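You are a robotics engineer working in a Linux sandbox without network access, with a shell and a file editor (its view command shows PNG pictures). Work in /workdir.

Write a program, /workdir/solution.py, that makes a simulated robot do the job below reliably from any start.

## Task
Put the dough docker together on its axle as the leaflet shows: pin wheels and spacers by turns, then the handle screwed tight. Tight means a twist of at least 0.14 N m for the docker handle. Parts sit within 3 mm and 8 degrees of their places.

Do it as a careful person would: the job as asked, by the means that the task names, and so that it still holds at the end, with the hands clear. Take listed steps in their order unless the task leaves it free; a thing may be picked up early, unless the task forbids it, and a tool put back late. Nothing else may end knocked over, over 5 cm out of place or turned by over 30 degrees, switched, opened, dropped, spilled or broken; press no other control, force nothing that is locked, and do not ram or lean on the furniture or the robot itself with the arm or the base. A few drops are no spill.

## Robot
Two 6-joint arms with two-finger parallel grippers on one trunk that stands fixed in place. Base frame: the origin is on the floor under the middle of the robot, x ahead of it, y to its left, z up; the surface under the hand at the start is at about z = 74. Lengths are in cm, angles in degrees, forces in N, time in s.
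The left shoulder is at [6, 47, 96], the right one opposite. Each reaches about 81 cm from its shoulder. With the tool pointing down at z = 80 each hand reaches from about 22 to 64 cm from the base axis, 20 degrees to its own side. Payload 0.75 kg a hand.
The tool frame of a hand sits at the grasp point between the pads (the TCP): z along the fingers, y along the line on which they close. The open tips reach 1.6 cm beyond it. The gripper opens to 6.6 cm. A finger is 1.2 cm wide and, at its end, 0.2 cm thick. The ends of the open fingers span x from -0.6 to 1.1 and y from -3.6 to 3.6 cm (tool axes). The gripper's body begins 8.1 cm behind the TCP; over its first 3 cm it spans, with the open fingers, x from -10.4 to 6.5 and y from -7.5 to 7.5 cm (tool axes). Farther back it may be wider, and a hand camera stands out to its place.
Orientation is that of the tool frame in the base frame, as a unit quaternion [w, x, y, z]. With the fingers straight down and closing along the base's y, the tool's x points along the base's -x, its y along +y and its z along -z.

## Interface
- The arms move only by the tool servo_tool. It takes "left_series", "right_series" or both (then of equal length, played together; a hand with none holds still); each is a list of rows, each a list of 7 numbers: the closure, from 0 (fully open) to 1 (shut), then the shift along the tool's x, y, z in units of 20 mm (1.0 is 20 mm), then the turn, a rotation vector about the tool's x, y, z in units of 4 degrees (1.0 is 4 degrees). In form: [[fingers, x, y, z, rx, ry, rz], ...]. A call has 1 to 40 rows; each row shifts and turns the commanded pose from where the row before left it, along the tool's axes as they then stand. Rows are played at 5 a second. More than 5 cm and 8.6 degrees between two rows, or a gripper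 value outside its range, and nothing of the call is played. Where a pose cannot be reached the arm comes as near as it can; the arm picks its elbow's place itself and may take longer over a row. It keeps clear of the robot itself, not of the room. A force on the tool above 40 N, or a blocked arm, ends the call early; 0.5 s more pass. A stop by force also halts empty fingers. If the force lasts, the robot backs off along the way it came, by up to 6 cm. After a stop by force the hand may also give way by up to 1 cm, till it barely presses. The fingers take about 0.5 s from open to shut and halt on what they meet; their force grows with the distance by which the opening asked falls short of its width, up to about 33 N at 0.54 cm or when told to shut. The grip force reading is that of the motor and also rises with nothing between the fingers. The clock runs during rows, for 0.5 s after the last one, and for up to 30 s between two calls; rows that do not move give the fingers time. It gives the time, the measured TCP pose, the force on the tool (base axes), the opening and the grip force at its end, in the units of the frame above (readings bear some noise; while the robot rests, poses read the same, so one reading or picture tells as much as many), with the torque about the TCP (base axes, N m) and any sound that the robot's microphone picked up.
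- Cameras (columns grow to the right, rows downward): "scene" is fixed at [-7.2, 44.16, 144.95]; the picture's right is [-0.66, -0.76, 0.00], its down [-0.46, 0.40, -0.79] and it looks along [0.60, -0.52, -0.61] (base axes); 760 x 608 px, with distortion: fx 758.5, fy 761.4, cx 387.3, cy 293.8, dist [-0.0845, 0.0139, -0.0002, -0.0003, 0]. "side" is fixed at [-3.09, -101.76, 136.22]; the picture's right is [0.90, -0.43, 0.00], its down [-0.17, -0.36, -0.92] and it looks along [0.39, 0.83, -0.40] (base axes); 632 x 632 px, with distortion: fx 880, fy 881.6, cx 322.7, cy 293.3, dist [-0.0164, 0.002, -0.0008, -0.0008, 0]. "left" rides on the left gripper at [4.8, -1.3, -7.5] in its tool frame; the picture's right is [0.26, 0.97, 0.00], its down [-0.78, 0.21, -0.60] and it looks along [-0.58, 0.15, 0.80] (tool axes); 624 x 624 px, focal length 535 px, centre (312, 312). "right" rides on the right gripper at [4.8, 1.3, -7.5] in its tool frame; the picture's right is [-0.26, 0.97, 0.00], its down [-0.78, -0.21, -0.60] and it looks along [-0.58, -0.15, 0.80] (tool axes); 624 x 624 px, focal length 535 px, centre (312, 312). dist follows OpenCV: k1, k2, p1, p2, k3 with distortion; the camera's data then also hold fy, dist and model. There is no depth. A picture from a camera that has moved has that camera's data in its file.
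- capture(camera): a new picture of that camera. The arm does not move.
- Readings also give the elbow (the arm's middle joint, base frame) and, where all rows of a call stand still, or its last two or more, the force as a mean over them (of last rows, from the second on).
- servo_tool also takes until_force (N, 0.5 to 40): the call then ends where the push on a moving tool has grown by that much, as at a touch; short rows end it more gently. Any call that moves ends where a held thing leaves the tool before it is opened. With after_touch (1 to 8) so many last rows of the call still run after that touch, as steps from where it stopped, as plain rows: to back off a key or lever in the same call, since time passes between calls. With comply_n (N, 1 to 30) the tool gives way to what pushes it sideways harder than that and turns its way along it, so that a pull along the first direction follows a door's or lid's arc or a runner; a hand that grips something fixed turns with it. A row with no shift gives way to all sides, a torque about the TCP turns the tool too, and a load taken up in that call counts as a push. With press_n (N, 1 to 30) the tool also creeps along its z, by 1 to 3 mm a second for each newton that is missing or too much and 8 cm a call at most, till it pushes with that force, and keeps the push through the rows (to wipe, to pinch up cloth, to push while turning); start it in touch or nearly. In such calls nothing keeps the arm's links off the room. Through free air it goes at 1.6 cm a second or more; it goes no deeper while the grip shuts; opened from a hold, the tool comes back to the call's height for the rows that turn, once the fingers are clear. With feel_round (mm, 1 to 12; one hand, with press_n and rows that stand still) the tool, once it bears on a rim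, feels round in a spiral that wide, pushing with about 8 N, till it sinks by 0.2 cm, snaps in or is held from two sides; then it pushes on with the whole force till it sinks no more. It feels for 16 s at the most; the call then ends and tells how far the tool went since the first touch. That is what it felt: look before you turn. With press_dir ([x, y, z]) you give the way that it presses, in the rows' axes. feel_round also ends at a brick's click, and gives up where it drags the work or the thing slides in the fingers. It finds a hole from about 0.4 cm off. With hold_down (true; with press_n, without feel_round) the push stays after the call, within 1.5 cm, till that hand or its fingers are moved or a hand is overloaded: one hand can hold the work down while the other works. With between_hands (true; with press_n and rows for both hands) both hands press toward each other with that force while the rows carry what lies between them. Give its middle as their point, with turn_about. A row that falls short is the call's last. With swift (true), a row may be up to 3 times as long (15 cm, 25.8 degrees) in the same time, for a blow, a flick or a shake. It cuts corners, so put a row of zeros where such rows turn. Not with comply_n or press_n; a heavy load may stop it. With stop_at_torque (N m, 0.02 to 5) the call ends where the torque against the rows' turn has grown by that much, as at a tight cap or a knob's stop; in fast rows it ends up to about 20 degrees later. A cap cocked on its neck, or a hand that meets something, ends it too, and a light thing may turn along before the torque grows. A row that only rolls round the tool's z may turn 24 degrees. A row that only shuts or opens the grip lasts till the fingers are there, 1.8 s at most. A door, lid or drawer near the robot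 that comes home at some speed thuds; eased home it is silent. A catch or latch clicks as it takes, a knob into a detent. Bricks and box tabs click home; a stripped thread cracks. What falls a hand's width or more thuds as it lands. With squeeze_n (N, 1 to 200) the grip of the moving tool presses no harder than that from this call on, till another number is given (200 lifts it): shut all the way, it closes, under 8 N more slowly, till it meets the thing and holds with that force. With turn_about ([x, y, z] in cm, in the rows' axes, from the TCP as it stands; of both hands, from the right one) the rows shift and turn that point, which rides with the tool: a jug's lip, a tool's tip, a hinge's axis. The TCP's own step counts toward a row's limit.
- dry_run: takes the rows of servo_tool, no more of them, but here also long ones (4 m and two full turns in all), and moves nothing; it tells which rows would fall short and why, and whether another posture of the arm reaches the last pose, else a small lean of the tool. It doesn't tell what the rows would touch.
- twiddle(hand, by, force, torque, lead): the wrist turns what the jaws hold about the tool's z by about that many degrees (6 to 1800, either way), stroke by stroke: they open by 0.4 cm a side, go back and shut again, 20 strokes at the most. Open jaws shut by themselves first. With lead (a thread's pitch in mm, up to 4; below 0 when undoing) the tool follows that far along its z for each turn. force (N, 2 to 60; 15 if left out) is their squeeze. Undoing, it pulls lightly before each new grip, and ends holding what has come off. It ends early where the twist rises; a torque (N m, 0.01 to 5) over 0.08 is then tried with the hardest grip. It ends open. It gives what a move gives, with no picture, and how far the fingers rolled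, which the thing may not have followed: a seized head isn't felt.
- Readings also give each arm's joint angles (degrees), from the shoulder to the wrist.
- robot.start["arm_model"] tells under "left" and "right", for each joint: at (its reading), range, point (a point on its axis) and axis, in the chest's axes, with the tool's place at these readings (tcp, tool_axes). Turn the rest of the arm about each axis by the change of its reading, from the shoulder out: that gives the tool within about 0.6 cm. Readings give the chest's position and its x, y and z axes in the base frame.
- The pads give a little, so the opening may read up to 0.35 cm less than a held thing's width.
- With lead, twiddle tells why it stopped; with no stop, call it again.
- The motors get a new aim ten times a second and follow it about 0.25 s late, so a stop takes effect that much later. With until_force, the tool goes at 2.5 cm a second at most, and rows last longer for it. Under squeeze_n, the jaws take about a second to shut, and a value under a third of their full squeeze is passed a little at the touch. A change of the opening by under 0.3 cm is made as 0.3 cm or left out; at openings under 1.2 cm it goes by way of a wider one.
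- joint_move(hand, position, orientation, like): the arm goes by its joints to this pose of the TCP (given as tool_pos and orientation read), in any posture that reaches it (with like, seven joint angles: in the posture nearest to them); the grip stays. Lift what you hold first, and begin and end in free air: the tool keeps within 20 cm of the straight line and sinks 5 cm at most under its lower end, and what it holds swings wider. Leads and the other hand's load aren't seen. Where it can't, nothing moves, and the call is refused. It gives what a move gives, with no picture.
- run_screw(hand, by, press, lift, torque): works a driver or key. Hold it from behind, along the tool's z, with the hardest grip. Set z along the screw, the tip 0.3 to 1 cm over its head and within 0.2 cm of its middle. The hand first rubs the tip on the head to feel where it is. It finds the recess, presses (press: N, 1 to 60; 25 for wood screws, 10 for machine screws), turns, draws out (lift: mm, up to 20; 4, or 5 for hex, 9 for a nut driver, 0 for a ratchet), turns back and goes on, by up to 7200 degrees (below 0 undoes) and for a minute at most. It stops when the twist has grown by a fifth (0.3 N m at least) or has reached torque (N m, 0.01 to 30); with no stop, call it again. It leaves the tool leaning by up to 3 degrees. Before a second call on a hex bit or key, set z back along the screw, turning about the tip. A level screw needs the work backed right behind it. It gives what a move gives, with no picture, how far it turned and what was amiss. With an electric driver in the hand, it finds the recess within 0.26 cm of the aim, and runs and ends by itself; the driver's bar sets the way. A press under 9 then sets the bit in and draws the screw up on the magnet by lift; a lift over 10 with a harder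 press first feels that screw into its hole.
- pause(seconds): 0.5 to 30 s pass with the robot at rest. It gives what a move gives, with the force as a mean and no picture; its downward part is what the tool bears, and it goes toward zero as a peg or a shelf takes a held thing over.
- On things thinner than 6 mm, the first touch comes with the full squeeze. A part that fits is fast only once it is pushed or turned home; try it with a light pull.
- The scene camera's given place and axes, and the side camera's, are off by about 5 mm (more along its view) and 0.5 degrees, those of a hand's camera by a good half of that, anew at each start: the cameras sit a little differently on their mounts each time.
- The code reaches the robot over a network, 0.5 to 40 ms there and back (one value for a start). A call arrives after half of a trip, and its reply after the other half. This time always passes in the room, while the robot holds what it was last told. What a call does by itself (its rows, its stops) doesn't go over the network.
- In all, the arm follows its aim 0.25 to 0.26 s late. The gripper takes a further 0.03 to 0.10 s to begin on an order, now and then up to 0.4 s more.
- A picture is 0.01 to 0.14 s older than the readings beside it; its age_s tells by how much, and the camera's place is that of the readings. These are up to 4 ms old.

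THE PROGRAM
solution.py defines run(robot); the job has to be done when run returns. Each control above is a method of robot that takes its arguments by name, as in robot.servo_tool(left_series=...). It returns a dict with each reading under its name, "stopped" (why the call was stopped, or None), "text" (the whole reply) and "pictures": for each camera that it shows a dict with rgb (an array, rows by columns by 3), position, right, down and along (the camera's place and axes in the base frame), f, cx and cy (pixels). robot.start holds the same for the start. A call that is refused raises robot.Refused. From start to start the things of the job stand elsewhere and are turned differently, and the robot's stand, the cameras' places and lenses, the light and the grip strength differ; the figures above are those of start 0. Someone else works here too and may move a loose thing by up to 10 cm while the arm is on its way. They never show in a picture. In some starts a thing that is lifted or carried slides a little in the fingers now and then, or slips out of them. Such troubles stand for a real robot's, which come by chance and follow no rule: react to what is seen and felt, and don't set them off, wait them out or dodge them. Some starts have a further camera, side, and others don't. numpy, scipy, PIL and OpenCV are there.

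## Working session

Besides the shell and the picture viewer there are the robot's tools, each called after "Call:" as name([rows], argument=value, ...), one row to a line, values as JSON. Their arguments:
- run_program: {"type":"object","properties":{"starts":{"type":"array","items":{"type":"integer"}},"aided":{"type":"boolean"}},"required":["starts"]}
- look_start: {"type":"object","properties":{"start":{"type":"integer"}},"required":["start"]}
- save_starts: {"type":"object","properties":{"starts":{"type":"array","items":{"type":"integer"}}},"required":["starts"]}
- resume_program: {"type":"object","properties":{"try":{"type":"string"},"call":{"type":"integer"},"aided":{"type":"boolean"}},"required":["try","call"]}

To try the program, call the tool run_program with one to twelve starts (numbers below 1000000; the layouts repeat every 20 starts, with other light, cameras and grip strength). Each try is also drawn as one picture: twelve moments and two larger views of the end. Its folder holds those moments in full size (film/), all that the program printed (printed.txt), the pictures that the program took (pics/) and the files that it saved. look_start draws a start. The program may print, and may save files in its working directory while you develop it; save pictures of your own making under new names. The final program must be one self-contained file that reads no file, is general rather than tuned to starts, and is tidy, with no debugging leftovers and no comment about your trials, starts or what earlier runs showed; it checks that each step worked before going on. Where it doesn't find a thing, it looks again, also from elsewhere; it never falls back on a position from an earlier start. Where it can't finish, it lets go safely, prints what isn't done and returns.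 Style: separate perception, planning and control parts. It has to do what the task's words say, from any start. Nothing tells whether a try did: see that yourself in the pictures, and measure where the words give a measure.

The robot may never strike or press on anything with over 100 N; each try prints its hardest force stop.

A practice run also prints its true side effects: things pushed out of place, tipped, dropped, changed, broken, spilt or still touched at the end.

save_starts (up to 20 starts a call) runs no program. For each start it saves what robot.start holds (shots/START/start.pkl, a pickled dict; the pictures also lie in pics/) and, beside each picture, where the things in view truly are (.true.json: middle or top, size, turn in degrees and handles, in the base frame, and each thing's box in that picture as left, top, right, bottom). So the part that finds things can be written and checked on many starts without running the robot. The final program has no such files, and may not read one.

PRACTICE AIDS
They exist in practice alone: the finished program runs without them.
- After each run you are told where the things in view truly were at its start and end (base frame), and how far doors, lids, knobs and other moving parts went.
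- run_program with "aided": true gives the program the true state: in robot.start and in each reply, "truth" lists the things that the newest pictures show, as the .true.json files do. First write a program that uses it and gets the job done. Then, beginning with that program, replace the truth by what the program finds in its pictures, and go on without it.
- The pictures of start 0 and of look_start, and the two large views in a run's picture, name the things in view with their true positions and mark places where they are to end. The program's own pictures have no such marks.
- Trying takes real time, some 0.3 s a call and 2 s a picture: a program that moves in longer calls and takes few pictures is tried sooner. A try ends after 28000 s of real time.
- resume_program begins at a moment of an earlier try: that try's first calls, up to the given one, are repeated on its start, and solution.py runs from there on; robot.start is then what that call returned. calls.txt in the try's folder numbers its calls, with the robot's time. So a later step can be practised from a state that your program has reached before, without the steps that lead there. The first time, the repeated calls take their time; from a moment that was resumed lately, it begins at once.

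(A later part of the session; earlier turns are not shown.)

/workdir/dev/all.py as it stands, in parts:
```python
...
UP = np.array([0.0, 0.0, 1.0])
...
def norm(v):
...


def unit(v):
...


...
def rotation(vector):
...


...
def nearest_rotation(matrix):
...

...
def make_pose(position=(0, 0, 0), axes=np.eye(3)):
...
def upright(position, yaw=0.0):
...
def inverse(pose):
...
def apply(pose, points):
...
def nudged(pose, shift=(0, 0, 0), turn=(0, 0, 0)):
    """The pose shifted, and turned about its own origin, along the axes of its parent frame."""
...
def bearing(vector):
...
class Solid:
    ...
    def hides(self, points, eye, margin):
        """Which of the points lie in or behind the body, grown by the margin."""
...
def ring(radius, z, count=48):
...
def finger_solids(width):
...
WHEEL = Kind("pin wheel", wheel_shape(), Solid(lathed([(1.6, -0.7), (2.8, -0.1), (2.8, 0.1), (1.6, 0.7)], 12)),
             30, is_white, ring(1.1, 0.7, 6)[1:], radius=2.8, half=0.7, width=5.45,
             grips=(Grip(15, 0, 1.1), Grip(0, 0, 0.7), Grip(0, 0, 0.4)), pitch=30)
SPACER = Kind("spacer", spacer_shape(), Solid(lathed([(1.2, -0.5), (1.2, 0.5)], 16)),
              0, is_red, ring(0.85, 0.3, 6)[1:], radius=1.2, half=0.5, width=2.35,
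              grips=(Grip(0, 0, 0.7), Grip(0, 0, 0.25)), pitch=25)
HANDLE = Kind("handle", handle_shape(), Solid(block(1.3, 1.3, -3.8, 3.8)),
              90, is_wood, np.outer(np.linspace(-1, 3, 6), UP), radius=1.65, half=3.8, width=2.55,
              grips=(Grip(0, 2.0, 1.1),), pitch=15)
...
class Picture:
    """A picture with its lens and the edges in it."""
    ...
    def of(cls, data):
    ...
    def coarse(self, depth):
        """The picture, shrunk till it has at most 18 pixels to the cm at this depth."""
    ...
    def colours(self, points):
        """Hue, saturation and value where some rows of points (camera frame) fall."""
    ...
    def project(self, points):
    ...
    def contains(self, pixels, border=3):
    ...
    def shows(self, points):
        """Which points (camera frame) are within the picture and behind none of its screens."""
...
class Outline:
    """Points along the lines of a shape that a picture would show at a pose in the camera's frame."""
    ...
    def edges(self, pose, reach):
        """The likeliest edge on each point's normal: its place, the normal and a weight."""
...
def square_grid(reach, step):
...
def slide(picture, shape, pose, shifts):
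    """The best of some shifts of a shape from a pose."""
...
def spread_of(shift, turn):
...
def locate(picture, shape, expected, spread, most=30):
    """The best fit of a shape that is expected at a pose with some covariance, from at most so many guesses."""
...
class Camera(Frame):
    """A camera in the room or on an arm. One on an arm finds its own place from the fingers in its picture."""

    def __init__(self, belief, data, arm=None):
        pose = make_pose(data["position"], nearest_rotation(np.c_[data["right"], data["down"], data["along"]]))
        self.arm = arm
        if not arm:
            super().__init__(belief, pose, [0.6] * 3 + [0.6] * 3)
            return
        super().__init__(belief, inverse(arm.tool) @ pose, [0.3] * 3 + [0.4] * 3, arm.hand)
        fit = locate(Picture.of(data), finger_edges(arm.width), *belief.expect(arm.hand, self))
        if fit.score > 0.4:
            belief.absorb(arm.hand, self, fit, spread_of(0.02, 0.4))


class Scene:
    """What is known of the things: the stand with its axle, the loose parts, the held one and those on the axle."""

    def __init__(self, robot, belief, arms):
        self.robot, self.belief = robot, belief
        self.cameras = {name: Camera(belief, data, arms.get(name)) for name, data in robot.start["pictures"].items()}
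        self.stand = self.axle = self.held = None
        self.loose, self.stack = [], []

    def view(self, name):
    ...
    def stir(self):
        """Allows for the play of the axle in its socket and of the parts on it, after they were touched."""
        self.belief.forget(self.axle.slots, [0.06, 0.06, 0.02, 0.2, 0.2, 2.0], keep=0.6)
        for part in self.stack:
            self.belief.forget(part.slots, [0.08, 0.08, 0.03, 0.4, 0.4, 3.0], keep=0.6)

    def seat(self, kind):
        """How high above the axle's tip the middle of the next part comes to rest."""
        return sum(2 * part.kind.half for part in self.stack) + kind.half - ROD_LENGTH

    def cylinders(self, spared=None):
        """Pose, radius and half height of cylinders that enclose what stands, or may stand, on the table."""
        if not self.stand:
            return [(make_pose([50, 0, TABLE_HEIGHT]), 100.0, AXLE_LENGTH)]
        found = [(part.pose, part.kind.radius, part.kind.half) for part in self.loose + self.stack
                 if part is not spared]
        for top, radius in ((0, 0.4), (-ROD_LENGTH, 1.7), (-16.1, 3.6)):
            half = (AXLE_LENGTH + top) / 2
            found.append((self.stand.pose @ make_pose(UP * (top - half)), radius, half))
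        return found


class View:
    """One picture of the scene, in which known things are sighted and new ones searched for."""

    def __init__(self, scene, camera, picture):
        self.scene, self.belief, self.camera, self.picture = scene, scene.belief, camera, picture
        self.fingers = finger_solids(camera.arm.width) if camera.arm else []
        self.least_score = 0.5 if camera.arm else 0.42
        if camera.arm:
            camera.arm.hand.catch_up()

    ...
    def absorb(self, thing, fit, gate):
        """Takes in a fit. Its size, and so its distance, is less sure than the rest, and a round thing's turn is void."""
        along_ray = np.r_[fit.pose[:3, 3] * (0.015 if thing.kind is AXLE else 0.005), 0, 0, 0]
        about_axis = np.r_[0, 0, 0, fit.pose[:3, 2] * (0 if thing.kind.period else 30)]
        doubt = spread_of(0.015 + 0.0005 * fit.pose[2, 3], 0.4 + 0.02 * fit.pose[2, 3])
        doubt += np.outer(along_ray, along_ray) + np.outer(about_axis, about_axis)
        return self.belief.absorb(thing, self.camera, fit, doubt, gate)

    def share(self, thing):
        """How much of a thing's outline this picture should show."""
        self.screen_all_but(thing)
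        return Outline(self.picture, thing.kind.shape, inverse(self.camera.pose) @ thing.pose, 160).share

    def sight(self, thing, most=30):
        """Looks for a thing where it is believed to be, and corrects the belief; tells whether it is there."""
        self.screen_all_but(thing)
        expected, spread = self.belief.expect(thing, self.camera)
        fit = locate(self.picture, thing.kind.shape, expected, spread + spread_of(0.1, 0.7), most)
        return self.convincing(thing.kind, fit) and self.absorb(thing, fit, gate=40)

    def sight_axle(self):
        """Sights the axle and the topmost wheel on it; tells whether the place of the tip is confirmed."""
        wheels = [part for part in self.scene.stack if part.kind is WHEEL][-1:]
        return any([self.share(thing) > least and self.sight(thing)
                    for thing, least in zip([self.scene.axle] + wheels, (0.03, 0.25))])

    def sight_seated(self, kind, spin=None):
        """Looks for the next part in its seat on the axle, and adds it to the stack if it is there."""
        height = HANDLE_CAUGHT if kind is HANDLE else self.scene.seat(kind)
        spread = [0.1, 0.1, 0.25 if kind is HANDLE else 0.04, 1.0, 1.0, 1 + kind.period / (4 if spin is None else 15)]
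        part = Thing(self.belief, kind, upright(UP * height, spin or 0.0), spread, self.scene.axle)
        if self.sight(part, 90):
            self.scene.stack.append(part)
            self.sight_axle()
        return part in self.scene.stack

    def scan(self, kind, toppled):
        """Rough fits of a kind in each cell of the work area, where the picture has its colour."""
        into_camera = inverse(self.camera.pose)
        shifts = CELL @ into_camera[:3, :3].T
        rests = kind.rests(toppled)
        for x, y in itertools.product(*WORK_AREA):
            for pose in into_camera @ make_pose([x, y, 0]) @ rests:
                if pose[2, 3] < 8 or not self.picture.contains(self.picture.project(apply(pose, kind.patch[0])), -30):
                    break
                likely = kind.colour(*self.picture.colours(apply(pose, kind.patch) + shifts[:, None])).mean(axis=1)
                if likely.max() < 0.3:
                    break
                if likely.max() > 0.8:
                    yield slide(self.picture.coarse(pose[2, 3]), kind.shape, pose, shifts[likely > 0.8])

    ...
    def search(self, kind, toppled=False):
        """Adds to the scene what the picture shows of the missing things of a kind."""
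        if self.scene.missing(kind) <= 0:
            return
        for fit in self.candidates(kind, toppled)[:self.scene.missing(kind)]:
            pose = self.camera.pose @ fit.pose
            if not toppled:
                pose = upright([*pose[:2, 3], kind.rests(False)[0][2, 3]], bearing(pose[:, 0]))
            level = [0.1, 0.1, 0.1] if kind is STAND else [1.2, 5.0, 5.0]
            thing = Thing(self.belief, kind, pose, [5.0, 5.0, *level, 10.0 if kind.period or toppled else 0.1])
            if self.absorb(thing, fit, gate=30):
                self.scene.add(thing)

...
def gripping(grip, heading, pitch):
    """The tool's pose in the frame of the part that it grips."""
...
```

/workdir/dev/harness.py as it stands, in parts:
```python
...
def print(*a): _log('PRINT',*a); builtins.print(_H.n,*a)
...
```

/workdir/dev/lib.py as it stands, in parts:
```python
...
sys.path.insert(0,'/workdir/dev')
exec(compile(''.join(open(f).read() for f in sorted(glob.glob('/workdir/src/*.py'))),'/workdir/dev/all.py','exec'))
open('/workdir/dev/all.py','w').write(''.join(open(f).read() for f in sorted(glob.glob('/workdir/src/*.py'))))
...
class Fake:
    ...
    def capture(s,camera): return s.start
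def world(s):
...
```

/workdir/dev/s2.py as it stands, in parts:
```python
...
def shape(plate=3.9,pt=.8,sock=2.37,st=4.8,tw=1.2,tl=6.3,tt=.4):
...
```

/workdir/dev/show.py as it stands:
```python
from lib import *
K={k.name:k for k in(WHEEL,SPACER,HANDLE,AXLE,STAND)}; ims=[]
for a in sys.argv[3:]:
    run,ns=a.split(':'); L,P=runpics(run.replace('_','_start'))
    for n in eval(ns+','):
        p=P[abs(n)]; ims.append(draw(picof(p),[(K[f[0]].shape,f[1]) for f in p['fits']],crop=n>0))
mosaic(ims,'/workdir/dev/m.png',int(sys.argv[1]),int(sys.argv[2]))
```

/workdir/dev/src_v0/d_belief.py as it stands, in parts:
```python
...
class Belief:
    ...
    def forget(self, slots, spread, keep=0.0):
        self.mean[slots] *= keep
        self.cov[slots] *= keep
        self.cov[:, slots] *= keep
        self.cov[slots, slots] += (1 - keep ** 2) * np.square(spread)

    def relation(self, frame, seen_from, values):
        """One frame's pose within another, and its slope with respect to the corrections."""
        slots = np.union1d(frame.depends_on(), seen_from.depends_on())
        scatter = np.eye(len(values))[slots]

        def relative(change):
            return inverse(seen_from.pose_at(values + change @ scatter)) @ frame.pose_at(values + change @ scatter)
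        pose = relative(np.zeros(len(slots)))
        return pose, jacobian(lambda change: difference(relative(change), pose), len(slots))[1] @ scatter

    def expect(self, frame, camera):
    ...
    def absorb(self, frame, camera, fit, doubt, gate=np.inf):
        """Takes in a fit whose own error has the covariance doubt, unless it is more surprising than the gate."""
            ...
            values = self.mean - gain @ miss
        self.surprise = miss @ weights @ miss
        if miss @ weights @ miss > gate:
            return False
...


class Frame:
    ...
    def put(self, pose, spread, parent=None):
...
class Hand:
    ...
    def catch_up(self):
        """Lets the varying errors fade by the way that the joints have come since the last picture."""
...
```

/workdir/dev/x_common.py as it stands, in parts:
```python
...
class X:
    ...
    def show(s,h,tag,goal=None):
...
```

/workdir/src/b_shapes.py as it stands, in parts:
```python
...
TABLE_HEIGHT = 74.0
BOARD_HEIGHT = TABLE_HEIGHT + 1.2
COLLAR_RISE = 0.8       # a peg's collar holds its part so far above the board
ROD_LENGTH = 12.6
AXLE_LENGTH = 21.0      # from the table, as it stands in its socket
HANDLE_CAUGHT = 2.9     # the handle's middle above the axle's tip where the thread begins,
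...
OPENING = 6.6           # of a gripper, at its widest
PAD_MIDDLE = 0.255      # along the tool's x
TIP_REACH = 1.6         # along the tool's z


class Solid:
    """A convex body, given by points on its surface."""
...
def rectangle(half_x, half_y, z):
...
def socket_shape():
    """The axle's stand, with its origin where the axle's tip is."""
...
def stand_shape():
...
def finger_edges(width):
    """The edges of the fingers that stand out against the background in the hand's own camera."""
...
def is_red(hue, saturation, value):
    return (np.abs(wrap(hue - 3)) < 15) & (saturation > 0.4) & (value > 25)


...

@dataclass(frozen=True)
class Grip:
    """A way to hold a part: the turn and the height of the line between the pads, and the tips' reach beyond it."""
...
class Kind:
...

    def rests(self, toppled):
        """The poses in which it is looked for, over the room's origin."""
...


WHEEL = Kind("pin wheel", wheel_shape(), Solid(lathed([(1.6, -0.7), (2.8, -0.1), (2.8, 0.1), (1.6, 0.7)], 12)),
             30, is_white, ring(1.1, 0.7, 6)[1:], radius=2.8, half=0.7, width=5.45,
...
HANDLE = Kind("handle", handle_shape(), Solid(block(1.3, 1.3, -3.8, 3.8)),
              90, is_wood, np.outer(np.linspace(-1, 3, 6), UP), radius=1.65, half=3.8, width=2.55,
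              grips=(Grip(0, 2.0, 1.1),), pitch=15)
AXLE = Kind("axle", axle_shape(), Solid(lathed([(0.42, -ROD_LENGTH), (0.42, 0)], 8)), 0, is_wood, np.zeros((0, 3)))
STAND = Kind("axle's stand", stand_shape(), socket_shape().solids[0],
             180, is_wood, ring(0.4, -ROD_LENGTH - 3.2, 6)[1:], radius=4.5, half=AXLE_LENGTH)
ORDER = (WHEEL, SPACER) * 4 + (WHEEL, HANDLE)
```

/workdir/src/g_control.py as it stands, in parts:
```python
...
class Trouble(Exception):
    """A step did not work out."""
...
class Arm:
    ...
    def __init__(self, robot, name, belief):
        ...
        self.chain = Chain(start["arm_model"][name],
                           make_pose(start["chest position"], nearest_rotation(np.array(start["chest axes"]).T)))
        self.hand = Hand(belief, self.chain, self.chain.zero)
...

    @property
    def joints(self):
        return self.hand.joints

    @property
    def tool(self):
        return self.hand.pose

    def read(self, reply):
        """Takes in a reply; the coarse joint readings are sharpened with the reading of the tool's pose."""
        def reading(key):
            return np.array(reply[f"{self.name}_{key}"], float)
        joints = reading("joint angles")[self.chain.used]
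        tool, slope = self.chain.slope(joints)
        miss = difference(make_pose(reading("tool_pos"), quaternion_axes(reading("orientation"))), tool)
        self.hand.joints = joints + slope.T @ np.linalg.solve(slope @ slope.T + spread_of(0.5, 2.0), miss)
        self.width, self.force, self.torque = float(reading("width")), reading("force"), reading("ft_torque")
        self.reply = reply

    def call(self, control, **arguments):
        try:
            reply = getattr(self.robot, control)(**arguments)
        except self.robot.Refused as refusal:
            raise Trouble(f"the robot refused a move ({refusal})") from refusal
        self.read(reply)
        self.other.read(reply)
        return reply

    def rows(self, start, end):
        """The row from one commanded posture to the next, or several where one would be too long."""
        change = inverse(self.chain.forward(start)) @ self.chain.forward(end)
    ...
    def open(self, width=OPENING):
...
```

View /workdir/dev/m.png

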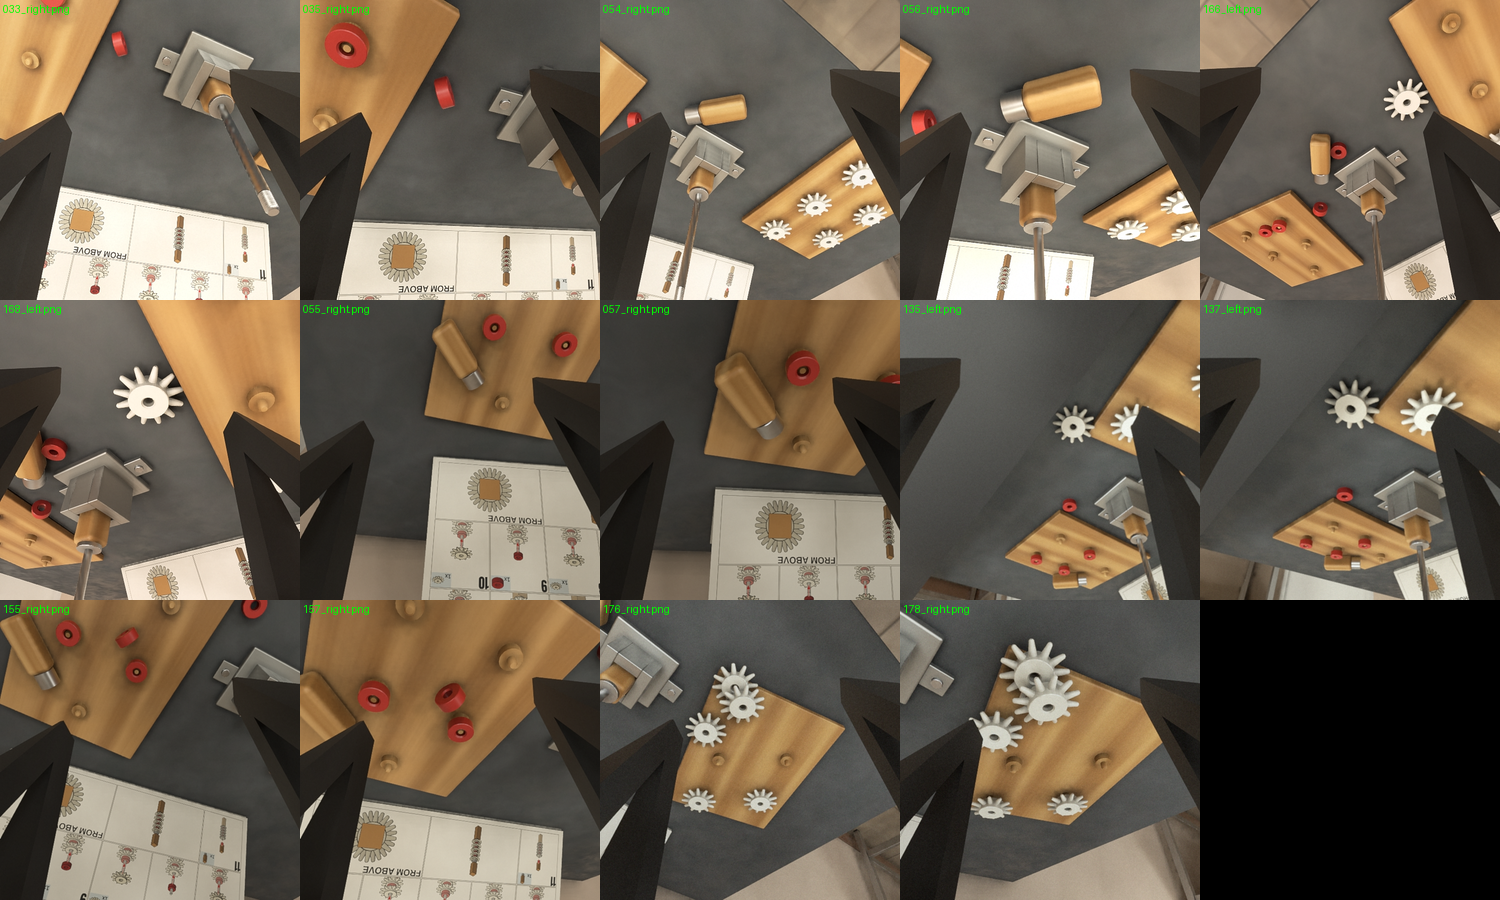

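```bash
cd /workdir
cd dev; export OMP_NUM_THREADS=1 OPENBLAS_NUM_THREADS=1; python3 - <<'E'
from lib import *
sc,arms=world(0); cam=sc.cameras['right'].local; eye=cam[:3,3]
def vis(kind,pitch,off):
    g=gripping(kind.grips[0],0,pitch); hold=inverse(g)
    tool=nudged(upright(UP*(kind.half+2.2))@g,off)
    pts=apply(inverse(tool),np.vstack([ring(.45,z,4)[1:] for z in (0,-.7,-1.4,-3)]))
    rays=apply(inverse(cam),pts); ok=(np.abs(rays[:,:2])<.56*rays[:,2:]).all(1)
    for f in finger_solids(kind.width): ok&=~f.hides(pts,eye,.1)
    ok&=~kind.bulk.hides(apply(g,pts),apply(g,eye),.1)
    return ok.mean()
C=[(k,p) for k,ps in((WHEEL,(15,30,45)),(SPACER,(0,8,15,22,35)),(HANDLE,(0,8,15,22,35))) for p in ps]
print(' '*18,[k.name[0]+str(p) for k,p in C])
for off in [(0,0,0),(-3.5,3,-.6),(-3.5,-3,-.6),(0,3.5,-.6),(0,-3.5,-.6),(-1.5,3.5,-.6),(-1.5,-3.5,-.6),(-2.5,3.5,-.6),(-2.5,-3.5,-.6),(-2,4,-1),(-2,-4,-1),(2,3,-.6)]:
    print(str(off).ljust(18),np.array([vis(k,p,off) for k,p in C]))
E
grep -h END ../runs/014*/log.txt
```

```text
                   ['p15', 'p30', 'p45', 's0', 's8', 's15', 's22', 's35', 'h0', 'h8', 'h15', 'h22', 'h35']
(0, 0, 0)          [0.31 0.94 0.75 0.56 0.81 0.94 1.   0.88 0.06 0.25 0.25 0.   0.  ]
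(-3.5, 3, -0.6)    [0.   0.06 0.75 0.   0.   0.06 0.25 0.56 0.   0.   0.   0.   0.25]
(-3.5, -3, -0.6)   [0.   0.31 0.94 0.   0.06 0.25 0.38 0.88 0.5  1.   1.   1.   0.5 ]
(0, 3.5, -0.6)     [0.62 1.   1.   0.94 1.   1.   1.   1.   1.   1.   1.   0.81 0.12]
(0, -3.5, -0.6)    [1.   0.81 0.69 1.   1.   1.   1.   0.75 1.   0.94 0.38 0.   0.  ]
(-1.5, 3.5, -0.6)  [0.   0.5  1.   0.12 0.44 0.69 0.88 1.   0.5  0.5  1.   1.   0.62]
(-1.5, -3.5, -0.6) [0.44 0.88 0.81 0.62 0.88 1.   1.   1.   1.   1.   1.   0.56 0.  ]
(-2.5, 3.5, -0.6)  [0.   0.25 0.94 0.   0.12 0.31 0.5  0.88 0.   0.25 0.5  0.75 0.81]
(-2.5, -3.5, -0.6) [0.19 0.62 1.   0.12 0.38 0.62 0.88 1.   1.   1.   1.   0.94 0.12]
(-2, 4, -1)        [0.   0.38 0.94 0.   0.19 0.38 0.62 0.88 0.5  0.75 1.   1.   0.81]
(-2, -4, -1)       [0.31 0.69 0.94 0.44 0.69 0.88 1.   1.   1.   1.   1.   0.81 0.06]
(2, 3, -0.6)       [1.   0.88 0.75 1.   1.   1.   1.   0.81 1.   0.88 0.19 0.   0.  ]
452 END robot time 718.2 real 1710 cpu 57 pics 76
345 END robot time 472.5 real 929 cpu 66 pics 77
421 END robot time 715.5 real 1727 cpu 95 pics 79
541 END robot time 827.5 real 1438 cpu 126 pics 187
509 END robot time 768.6 real 1805 cpu 71 pics 82
464 END robot time 723.1 real 1770 cpu 76 pics 76
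404 END robot time 634.2 real 1528 cpu 68 pics 76
309 END robot time 429.6 real 854 cpu 60 pics 74
430 END robot time 672.6 real 1554 cpu 71 pics 76
432 END robot time 701.5 real 1615 cpu 69 pics 76
409 END robot time 667.7 real 1675 cpu 87 pics 76
428 END robot time 679.4 real 1526 cpu 73 pics 77
```

```bash
cd /workdir && cp -r src dev/src_v1 && python3 - <<'E'
def sub(path,*pairs):
    p='/workdir/src/'+path; s=open(p).read()
    for a,b in pairs:
        assert s.count(a)==1,(path,a,s.count(a)); s=s.replace(a,b)
    open(p,'w').write(s)
def between(path,a,b):
    s=open('/workdir/src/'+path).read(); return s[s.index(a):s.index(b) if b else None]

sub('b_shapes.py',
("& (saturation > 0.4) & (value > 25)","& (saturation > 0.28) & (value > 25)"),
('''@dataclass(frozen=True)
class Grip:''','''def is_table(hue, saturation, value):
    return (saturation < 0.3) & (value < 170)


@dataclass(frozen=True)
class Grip:'''),
(between('b_shapes.py','    def rests(self','WHEEL = Kind'),'''    @property
    def opening(self):
        """Of the fingers as they come at it."""
        return min(self.width + 2.0, OPENING)

    @property
    def faces(self):
        """The turns that bring a side up which may be its top."""
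        return (np.eye(4),) if self is HANDLE else (np.eye(4), FLIP)

    def rests(self, fallen):
        """The poses in which it is looked for, over the room's origin; once fallen, it may lean or lie on its side."""
        ground = TABLE_HEIGHT if self is STAND else BOARD_HEIGHT
        poses = [upright(UP * (ground + self.half), yaw) for yaw in np.arange(0, self.period or 1, 10)]
        if fallen and self in (WHEEL, SPACER):
            poses += [nudged(pose, turn=turn) for pose in poses for turn in ring(24, 0, 6)[1:]]
        if fallen and self in (SPACER, HANDLE):
            poses += [make_pose(UP * (ground + 0.5), rotation(UP * way) @ rotation([0, 90, 0]))
                      for way in range(0, 360 // len(self.faces), 10)]
        return poses


'''),
("TIP_REACH = 1.6         # along the tool's z\n","TIP_REACH = 1.6         # along the tool's z\nFLIP = np.diag([1.0, -1.0, -1.0, 1.0])\n"),
("np.outer(np.linspace(-1, 3, 6), UP)","np.outer(np.linspace(-1.5, 3.3, 6), UP)"),
("grips=(Grip(0, 2.0, 1.1),), pitch=15)","grips=(Grip(0, 2.0, 1.1), Grip(0, 2.0, 0.6)), pitch=15)"),
("stand_shape(), socket_shape().solids[0],","stand_shape(),\n             Solid(np.vstack([socket_shape().solids[0].points, rectangle(1.3, 1.3, -ROD_LENGTH)])),"),
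("ORDER = (WHEEL, SPACER) * 4 + (WHEEL, HANDLE)\n","KINDS = (STAND, WHEEL, SPACER, HANDLE)\nORDER = (WHEEL, SPACER) * 4 + (WHEEL, HANDLE)\n"),
)
sub('d_belief.py',
("        self.surprise = miss @ weights @ miss\n",""),
("    def relation(self","""    def blur(self, slots, spread):
        self.cov[slots, slots] += np.square(spread)

    def relation(self"""),
("        self.cov[slots, slots] += (1 - keep ** 2) * np.square(spread)\n","        self.blur(slots, np.sqrt(1 - keep ** 2) * np.asarray(spread))\n"))

sub('g_control.py',
("        self.reply = reply\n",""),
("        self.other.read(reply)\n        return reply\n","""        self.other.read(reply)
        if self.closure == 1 and not self.holding:
            raise Trouble("the part is not between the fingers")
        return reply
"""),
("    def read(self, reply):","""    @property
    def holding(self):
        return self.closure == 1 and self.width > 1.2

    def read(self, reply):"""))
E
cat > src/e_scene.py <<'E'
# ======================================================================================
# Perception: the scene
# ======================================================================================

WORK_AREA = np.array([[15.0, -70.0], [75.0, 50.0]])     # what the arms can reach of the table lies within


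def work_grid(step, z):
    """The middles of square cells that cover the work area, by rows and columns."""
    xs, ys = (np.arange(low + step / 2, high, step) for low, high in WORK_AREA.T)
    return np.stack(np.broadcast_arrays(xs[:, None], ys, z), axis=-1)


def spaced(places, distance):
    """The places in their order, without those that are nearer than the distance to an earlier one."""
    kept = []
    for place in places:
        if all(norm((place - other)[:2]) >= distance for other in kept):
            kept.append(place)
            yield place


class Thing(Frame):
    def __init__(self, belief, kind, pose, spread, parent=None):
        super().__init__(belief, pose, spread, parent)
        self.kind = kind

    @property
    def lowest(self):
        return apply(self.pose, self.kind.bulk.points)[:, 2].min()

    @property
    def support(self):
        """The height of what a loose part rests on: the table, a board or a peg's collar."""
        lowest = self.lowest
        return min((TABLE_HEIGHT, BOARD_HEIGHT, BOARD_HEIGHT + COLLAR_RISE), key=lambda level: abs(level - lowest - 0.1))


class Camera(Frame):
    """A camera in the room or on an arm. One on an arm finds its own place from the fingers in its picture."""

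    def __init__(self, belief, data, arm=None):
        pose = make_pose(data["position"], nearest_rotation(np.c_[data["right"], data["down"], data["along"]]))
        self.arm = arm
        if not arm:
            super().__init__(belief, pose, np.zeros(6))
            return
        super().__init__(belief, inverse(arm.tool) @ pose, [0.3] * 3 + [0.4] * 3, arm.hand)
        fit = locate(Picture.of(data), finger_edges(arm.width), *belief.expect(arm.hand, self))
        if fit.score > 0.4:
            belief.absorb(arm.hand, self, fit, spread_of(0.02, 0.4))


class Tabletop:
    """A map of where the table was last seen bare."""
    STEP = 0.5

    def __init__(self):
        self.points = work_grid(self.STEP, TABLE_HEIGHT)
        self.room = np.zeros(self.points.shape[:2])     # how far the bare table goes on round each point

    def note(self, picture, camera):
        points = apply(inverse(camera), self.points)
        seen = picture.shows(points.reshape(-1, 3)).reshape(self.room.shape)
        seen &= np.linalg.norm(points, axis=-1) < 2.2 * (camera[2, 3] - TABLE_HEIGHT)
        bare = np.where(seen, is_table(*picture.colours(points)), self.room > 0)
        self.room = ndimage.distance_transform_edt(bare) * self.STEP

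    def heights(self, points):
        """The height of the surface under some points; where the table is not known to be bare, that of a board."""
        cells = (points[:, :2] - self.points[0, 0, :2]) / self.STEP
        return np.where(ndimage.map_coordinates(self.room, cells.T, order=1) > 0.3, TABLE_HEIGHT, BOARD_HEIGHT)


class Scene:
    """What is known of the things: the stand with its axle, the loose parts, the held one and those on the axle."""
    BOARD_SPAN = 22     # parts within this distance may share a board, and move with it

    def __init__(self, robot, belief, arms):
        self.robot, self.belief, self.tabletop = robot, belief, Tabletop()
        self.cameras = {name: Camera(belief, data, arms.get(name)) for name, data in robot.start["pictures"].items()}
        self.stand = self.axle = self.held = None
        self.loose, self.stack, self.empty_pegs = [], [], []

    def view(self, name):
        return View(self, self.cameras[name], Picture.of(self.robot.capture(camera=name)["pictures"][name]))

    def things(self):
        return [thing for thing in (self.stand, self.axle, self.held, *self.stack, *self.loose) if thing]

    def missing(self, kind):
        return (STAND, *ORDER).count(kind) - sum(thing.kind is kind for thing in self.things())

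    def hints(self, kinds, fallen):
        """Where the fixed cameras show something like a missing thing. They are too far off to tell more."""
        views = [self.view(name) for name, camera in self.cameras.items() if not camera.arm]
        for kind, view in itertools.product(kinds, views):
            for fit in view.candidates(kind, fallen):
                if self.missing(kind):
                    yield apply(view.camera.pose, fit.pose[:3, 3])

    def add(self, thing):
        if thing.kind is STAND:
            self.stand, self.axle = thing, Thing(self.belief, AXLE, np.eye(4), np.zeros(6), thing)
            self.stir()
        else:
            self.loose.append(thing)

    def neighbours(self, part):
        return [other for other in self.loose if norm(other.place - part.place) < self.BOARD_SPAN]

    def take(self, part, hold, hand):
        """Notes that a loose part is in a hand, which may have shifted its board a little."""
        for other in self.neighbours(part):
            self.belief.blur(other.slots, [0.15, 0.15, 0, 0, 0, 1.0])
        if part.support > BOARD_HEIGHT:
            self.empty_pegs.append(make_pose([*part.place[:2], part.lowest]))
        self.loose.remove(part)
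        part.put(hold, np.zeros(6), hand)
        self.held = part

    def lose(self, part, confirmed=()):
        """Forgets a loose part that is not where it was, and its neighbours unless they are confirmed."""
        doubtful = [other for other in self.neighbours(part) if other not in confirmed]
        self.loose = [other for other in self.loose if other not in doubtful]
        self.empty_pegs = [peg for peg in self.empty_pegs if norm(peg[:3, 3] - part.place) > self.BOARD_SPAN]

    def stir(self):
        """Allows for the play of the axle in its socket and of the parts on it, after they were touched."""
        self.belief.forget(self.axle.slots, [0.06, 0.06, 0.02, 0.2, 0.2, 2.0], keep=0.6)
        for part in self.stack:
            self.belief.forget(part.slots, [0.08, 0.08, 0.03, 0.4, 0.4, 3.0], keep=0.6)

    def seat(self, kind):
        """How high above the axle's tip the middle of the next part comes to rest."""
        if kind is HANDLE:
            return HANDLE_CAUGHT
        return sum(2 * part.kind.half for part in self.stack) + kind.half - ROD_LENGTH

    def threaded(self):
        """Whether the axle's tip is within the held part."""
        foot = apply(inverse(self.axle.pose) @ self.held.pose, -UP * self.held.kind.half)
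        return foot[2] < -0.4 and norm(foot[:2]) < 0.8

    def cylinders(self, spared=None):
        """Pose, radius and half height of cylinders that enclose what stands, or may stand, on the table."""
        if not self.stand:
            return [(make_pose([*WORK_AREA.mean(axis=0), TABLE_HEIGHT]), 100.0, AXLE_LENGTH)]
        found = [(part.pose, part.kind.radius, part.kind.half) for part in self.loose + self.stack
                 if part is not spared]
        for top, radius in ((0, 0.4), (-ROD_LENGTH, 1.7), (-16.1, 3.6), (-20.4, 5.0)):
            half = (AXLE_LENGTH + top) / 2
            found.append((self.stand.pose @ make_pose(UP * (top - half)), radius, half))
        return found + [(peg, 0.7, COLLAR_RISE) for peg in self.empty_pegs]


class View:
    """One picture of the scene, in which known things are sighted and new ones searched for."""
    ENOUGH_IF_EXPECTED, ENOUGH_IF_NEW, ENOUGH_FOR_A_HINT = 0.62, 0.72, 0.57     # evidence
    CELL = 5.0

    def __init__(self, scene, camera, picture):
        self.scene, self.belief, self.camera, self.picture = scene, scene.belief, camera, picture
        self.fingers = finger_solids(camera.arm.width) if camera.arm else []
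        if camera.arm:
            camera.arm.hand.catch_up()

    def screen_all_but(self, spared):
        into_camera = inverse(self.camera.pose)
        self.picture.screens[:] = [(finger, inverse(self.camera.local)) for finger in self.fingers] + [
            (thing.kind.bulk, into_camera @ thing.pose) for thing in self.scene.things()
            if thing is not spared and {thing, spared} != {self.scene.stand, self.scene.axle}]

    def evidence(self, kind, fit):
        """How well a fit's outline follows the edges. The right colour adds to it, but glare may take that away."""
        patch = apply(fit.pose, kind.patch)
        patch = patch[self.picture.shows(patch)]
        return fit.score + 0.15 * (kind.colour(*self.picture.colours(patch[None])).mean() if len(patch) else 0.8)

    def absorb(self, thing, fit):
        """Takes in a fit. Its size, and so its distance, is less sure than the rest, and a round thing's turn is void."""
        along_ray = np.r_[fit.pose[:3, 3] * (0.015 if thing.kind is AXLE else 0.005), 0, 0, 0]
        about_axis = np.r_[0, 0, 0, fit.pose[:3, 2] * (0 if thing.kind.period else 30)]
        doubt = spread_of(0.015 + 0.0005 * fit.pose[2, 3], 0.4 + 0.02 * fit.pose[2, 3])
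        doubt += np.outer(along_ray, along_ray) + np.outer(about_axis, about_axis)
        return self.belief.absorb(thing, self.camera, fit, doubt, gate=40)

    def share(self, thing):
        """How much of a thing's outline this picture should show."""
        self.screen_all_but(thing)
        return Outline(self.picture, thing.kind.shape, inverse(self.camera.pose) @ thing.pose, 160).share

    def sight(self, thing, most=30):
        """Looks for a thing where it is believed to be, and corrects the belief; tells whether it is there."""
        self.screen_all_but(thing)
        expected, spread = self.belief.expect(thing, self.camera)
        fit = locate(self.picture, thing.kind.shape, expected, spread + spread_of(0.1, 0.7), most)
        return self.evidence(thing.kind, fit) > self.ENOUGH_IF_EXPECTED and self.absorb(thing, fit)

    def sight_axle(self):
        """Sights the axle and the topmost wheel on it; tells whether the place of the tip is confirmed."""
        wheels = [part for part in self.scene.stack if part.kind is WHEEL][-1:]
        return any([self.share(thing) > least and self.sight(thing)
                    for thing, least in zip([self.scene.axle] + wheels, (0.03, 0.25))])

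    def sight_seated(self, kind, spin=None):
        """Looks for the next part in its seat on the axle, and adds it to the stack if it is there."""
        spread = [0.1, 0.1, 0.3 if kind is HANDLE else 0.04, 1.0, 1.0, 1 + kind.period / (4 if spin is None else 15)]
        part = Thing(self.belief, kind, upright(UP * self.scene.seat(kind), spin or 0.0), spread, self.scene.axle)
        if self.sight(part, 90):
            self.scene.stack.append(part)
            self.sight_axle()
        return part in self.scene.stack

    def scan(self, kind, fallen):
        """Rough fits of a kind in each cell of the work area, where the picture has its colour."""
        into_camera = inverse(self.camera.pose)
        shifts = square_grid(self.CELL / 2 + 0.1, 0.2) @ into_camera[:3, :3].T
        rests = kind.rests(fallen)
        for cell in work_grid(self.CELL, 0.0).reshape(-1, 3):
            for pose in into_camera @ make_pose(cell) @ rests:
                if pose[2, 3] < 8 or not self.picture.contains(self.picture.project(apply(pose, kind.patch[0])), -60):
                    break
                likely = kind.colour(*self.picture.colours(apply(pose, kind.patch) + shifts[:, None])).mean(axis=1)
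                if not likely.any():
                    break
                if likely.max() > 0.8:
                    yield slide(self.picture.coarse(pose[2, 3]), kind.shape, pose, shifts[likely > 0.8])

    def on_paper(self, kind, fit):
        around = apply(make_pose(fit.pose[:3, 3]), ring(1.5 * kind.radius + 0.5, 0, 24))
        _, saturation, value = self.picture.colours(around[None])
        return np.mean((saturation < 0.33) & (value > self.picture.paper_value)) > 0.5

    def candidates(self, kind, fallen):
        """Convincing fits of a missing kind, the best first. Drawings on the leaflet do not count."""
        if not self.scene.missing(kind):
            return []
        self.screen_all_but(None)
        tried, fits = [], []
        for rough in sorted(self.scan(kind, fallen), key=lambda fit: -fit.score):
            place = rough.pose[:3, 3]
            if rough.score < 0.15 or len(fits) >= self.scene.missing(kind) + 6:
                break
            if rough.share > 0.6 and all(norm(place - other) > 0.7 * kind.radius for other in tried):
                tried.append(place)
                along_ray = np.r_[1.5 * unit(place), 0, 0, 0]
                spread = spread_of(0.2, 6.0 if fallen else 3.0) + np.outer(along_ray, along_ray)
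                fits.append(locate(self.picture, kind.shape, rough.pose, spread))
        enough = self.ENOUGH_IF_NEW if self.camera.arm else self.ENOUGH_FOR_A_HINT
        return sorted((fit for fit in fits if fit.share > 0.6 and self.evidence(kind, fit) > enough
                       and not self.on_paper(kind, fit)), key=lambda fit: -fit.score)

    def discover(self, kind, fallen):
        """Adds to the scene what the picture shows of the missing things of a kind."""
        for fit in self.candidates(kind, fallen):
            pose = self.camera.pose @ fit.pose
            if not self.scene.missing(kind) or any(norm(thing.place - pose[:3, 3]) < 1 for thing in self.scene.loose):
                continue
            if kind is STAND or not fallen:
                pose = upright([*pose[:2, 3], kind.rests(False)[0][2, 3]], bearing(pose[:, 0]))
            level = [0.1, 0.1, 0.1] if kind is STAND else [1.2, 5.0, 5.0]
            thing = Thing(self.belief, kind, pose, [5.0, 5.0, *level, 10.0 if kind.period or fallen else 0.1])
            if self.absorb(thing, fit):
                self.scene.add(thing)

    def take_stock(self, fallen=False):
        """Sights the loose things in view, forgets those that are gone and searches for the missing ones."""
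        if self.scene.stand and self.share(self.scene.stand) > 0.5:
            self.sight(self.scene.stand)
        shares = {part: self.share(part) for part in self.scene.loose}
        confirmed = [part for part, share in shares.items() if share > 0.6 and self.sight(part)]
        for part, share in shares.items():
            if share > 0.95 and part not in confirmed and norm(part.place - self.camera.place) < 45:
                self.scene.lose(part, confirmed)
        for kind in KINDS:
            self.discover(kind, fallen)
        self.screen_all_but(None)
        self.scene.tabletop.note(self.picture, self.camera.pose)


E
```

```text
(no output)
```

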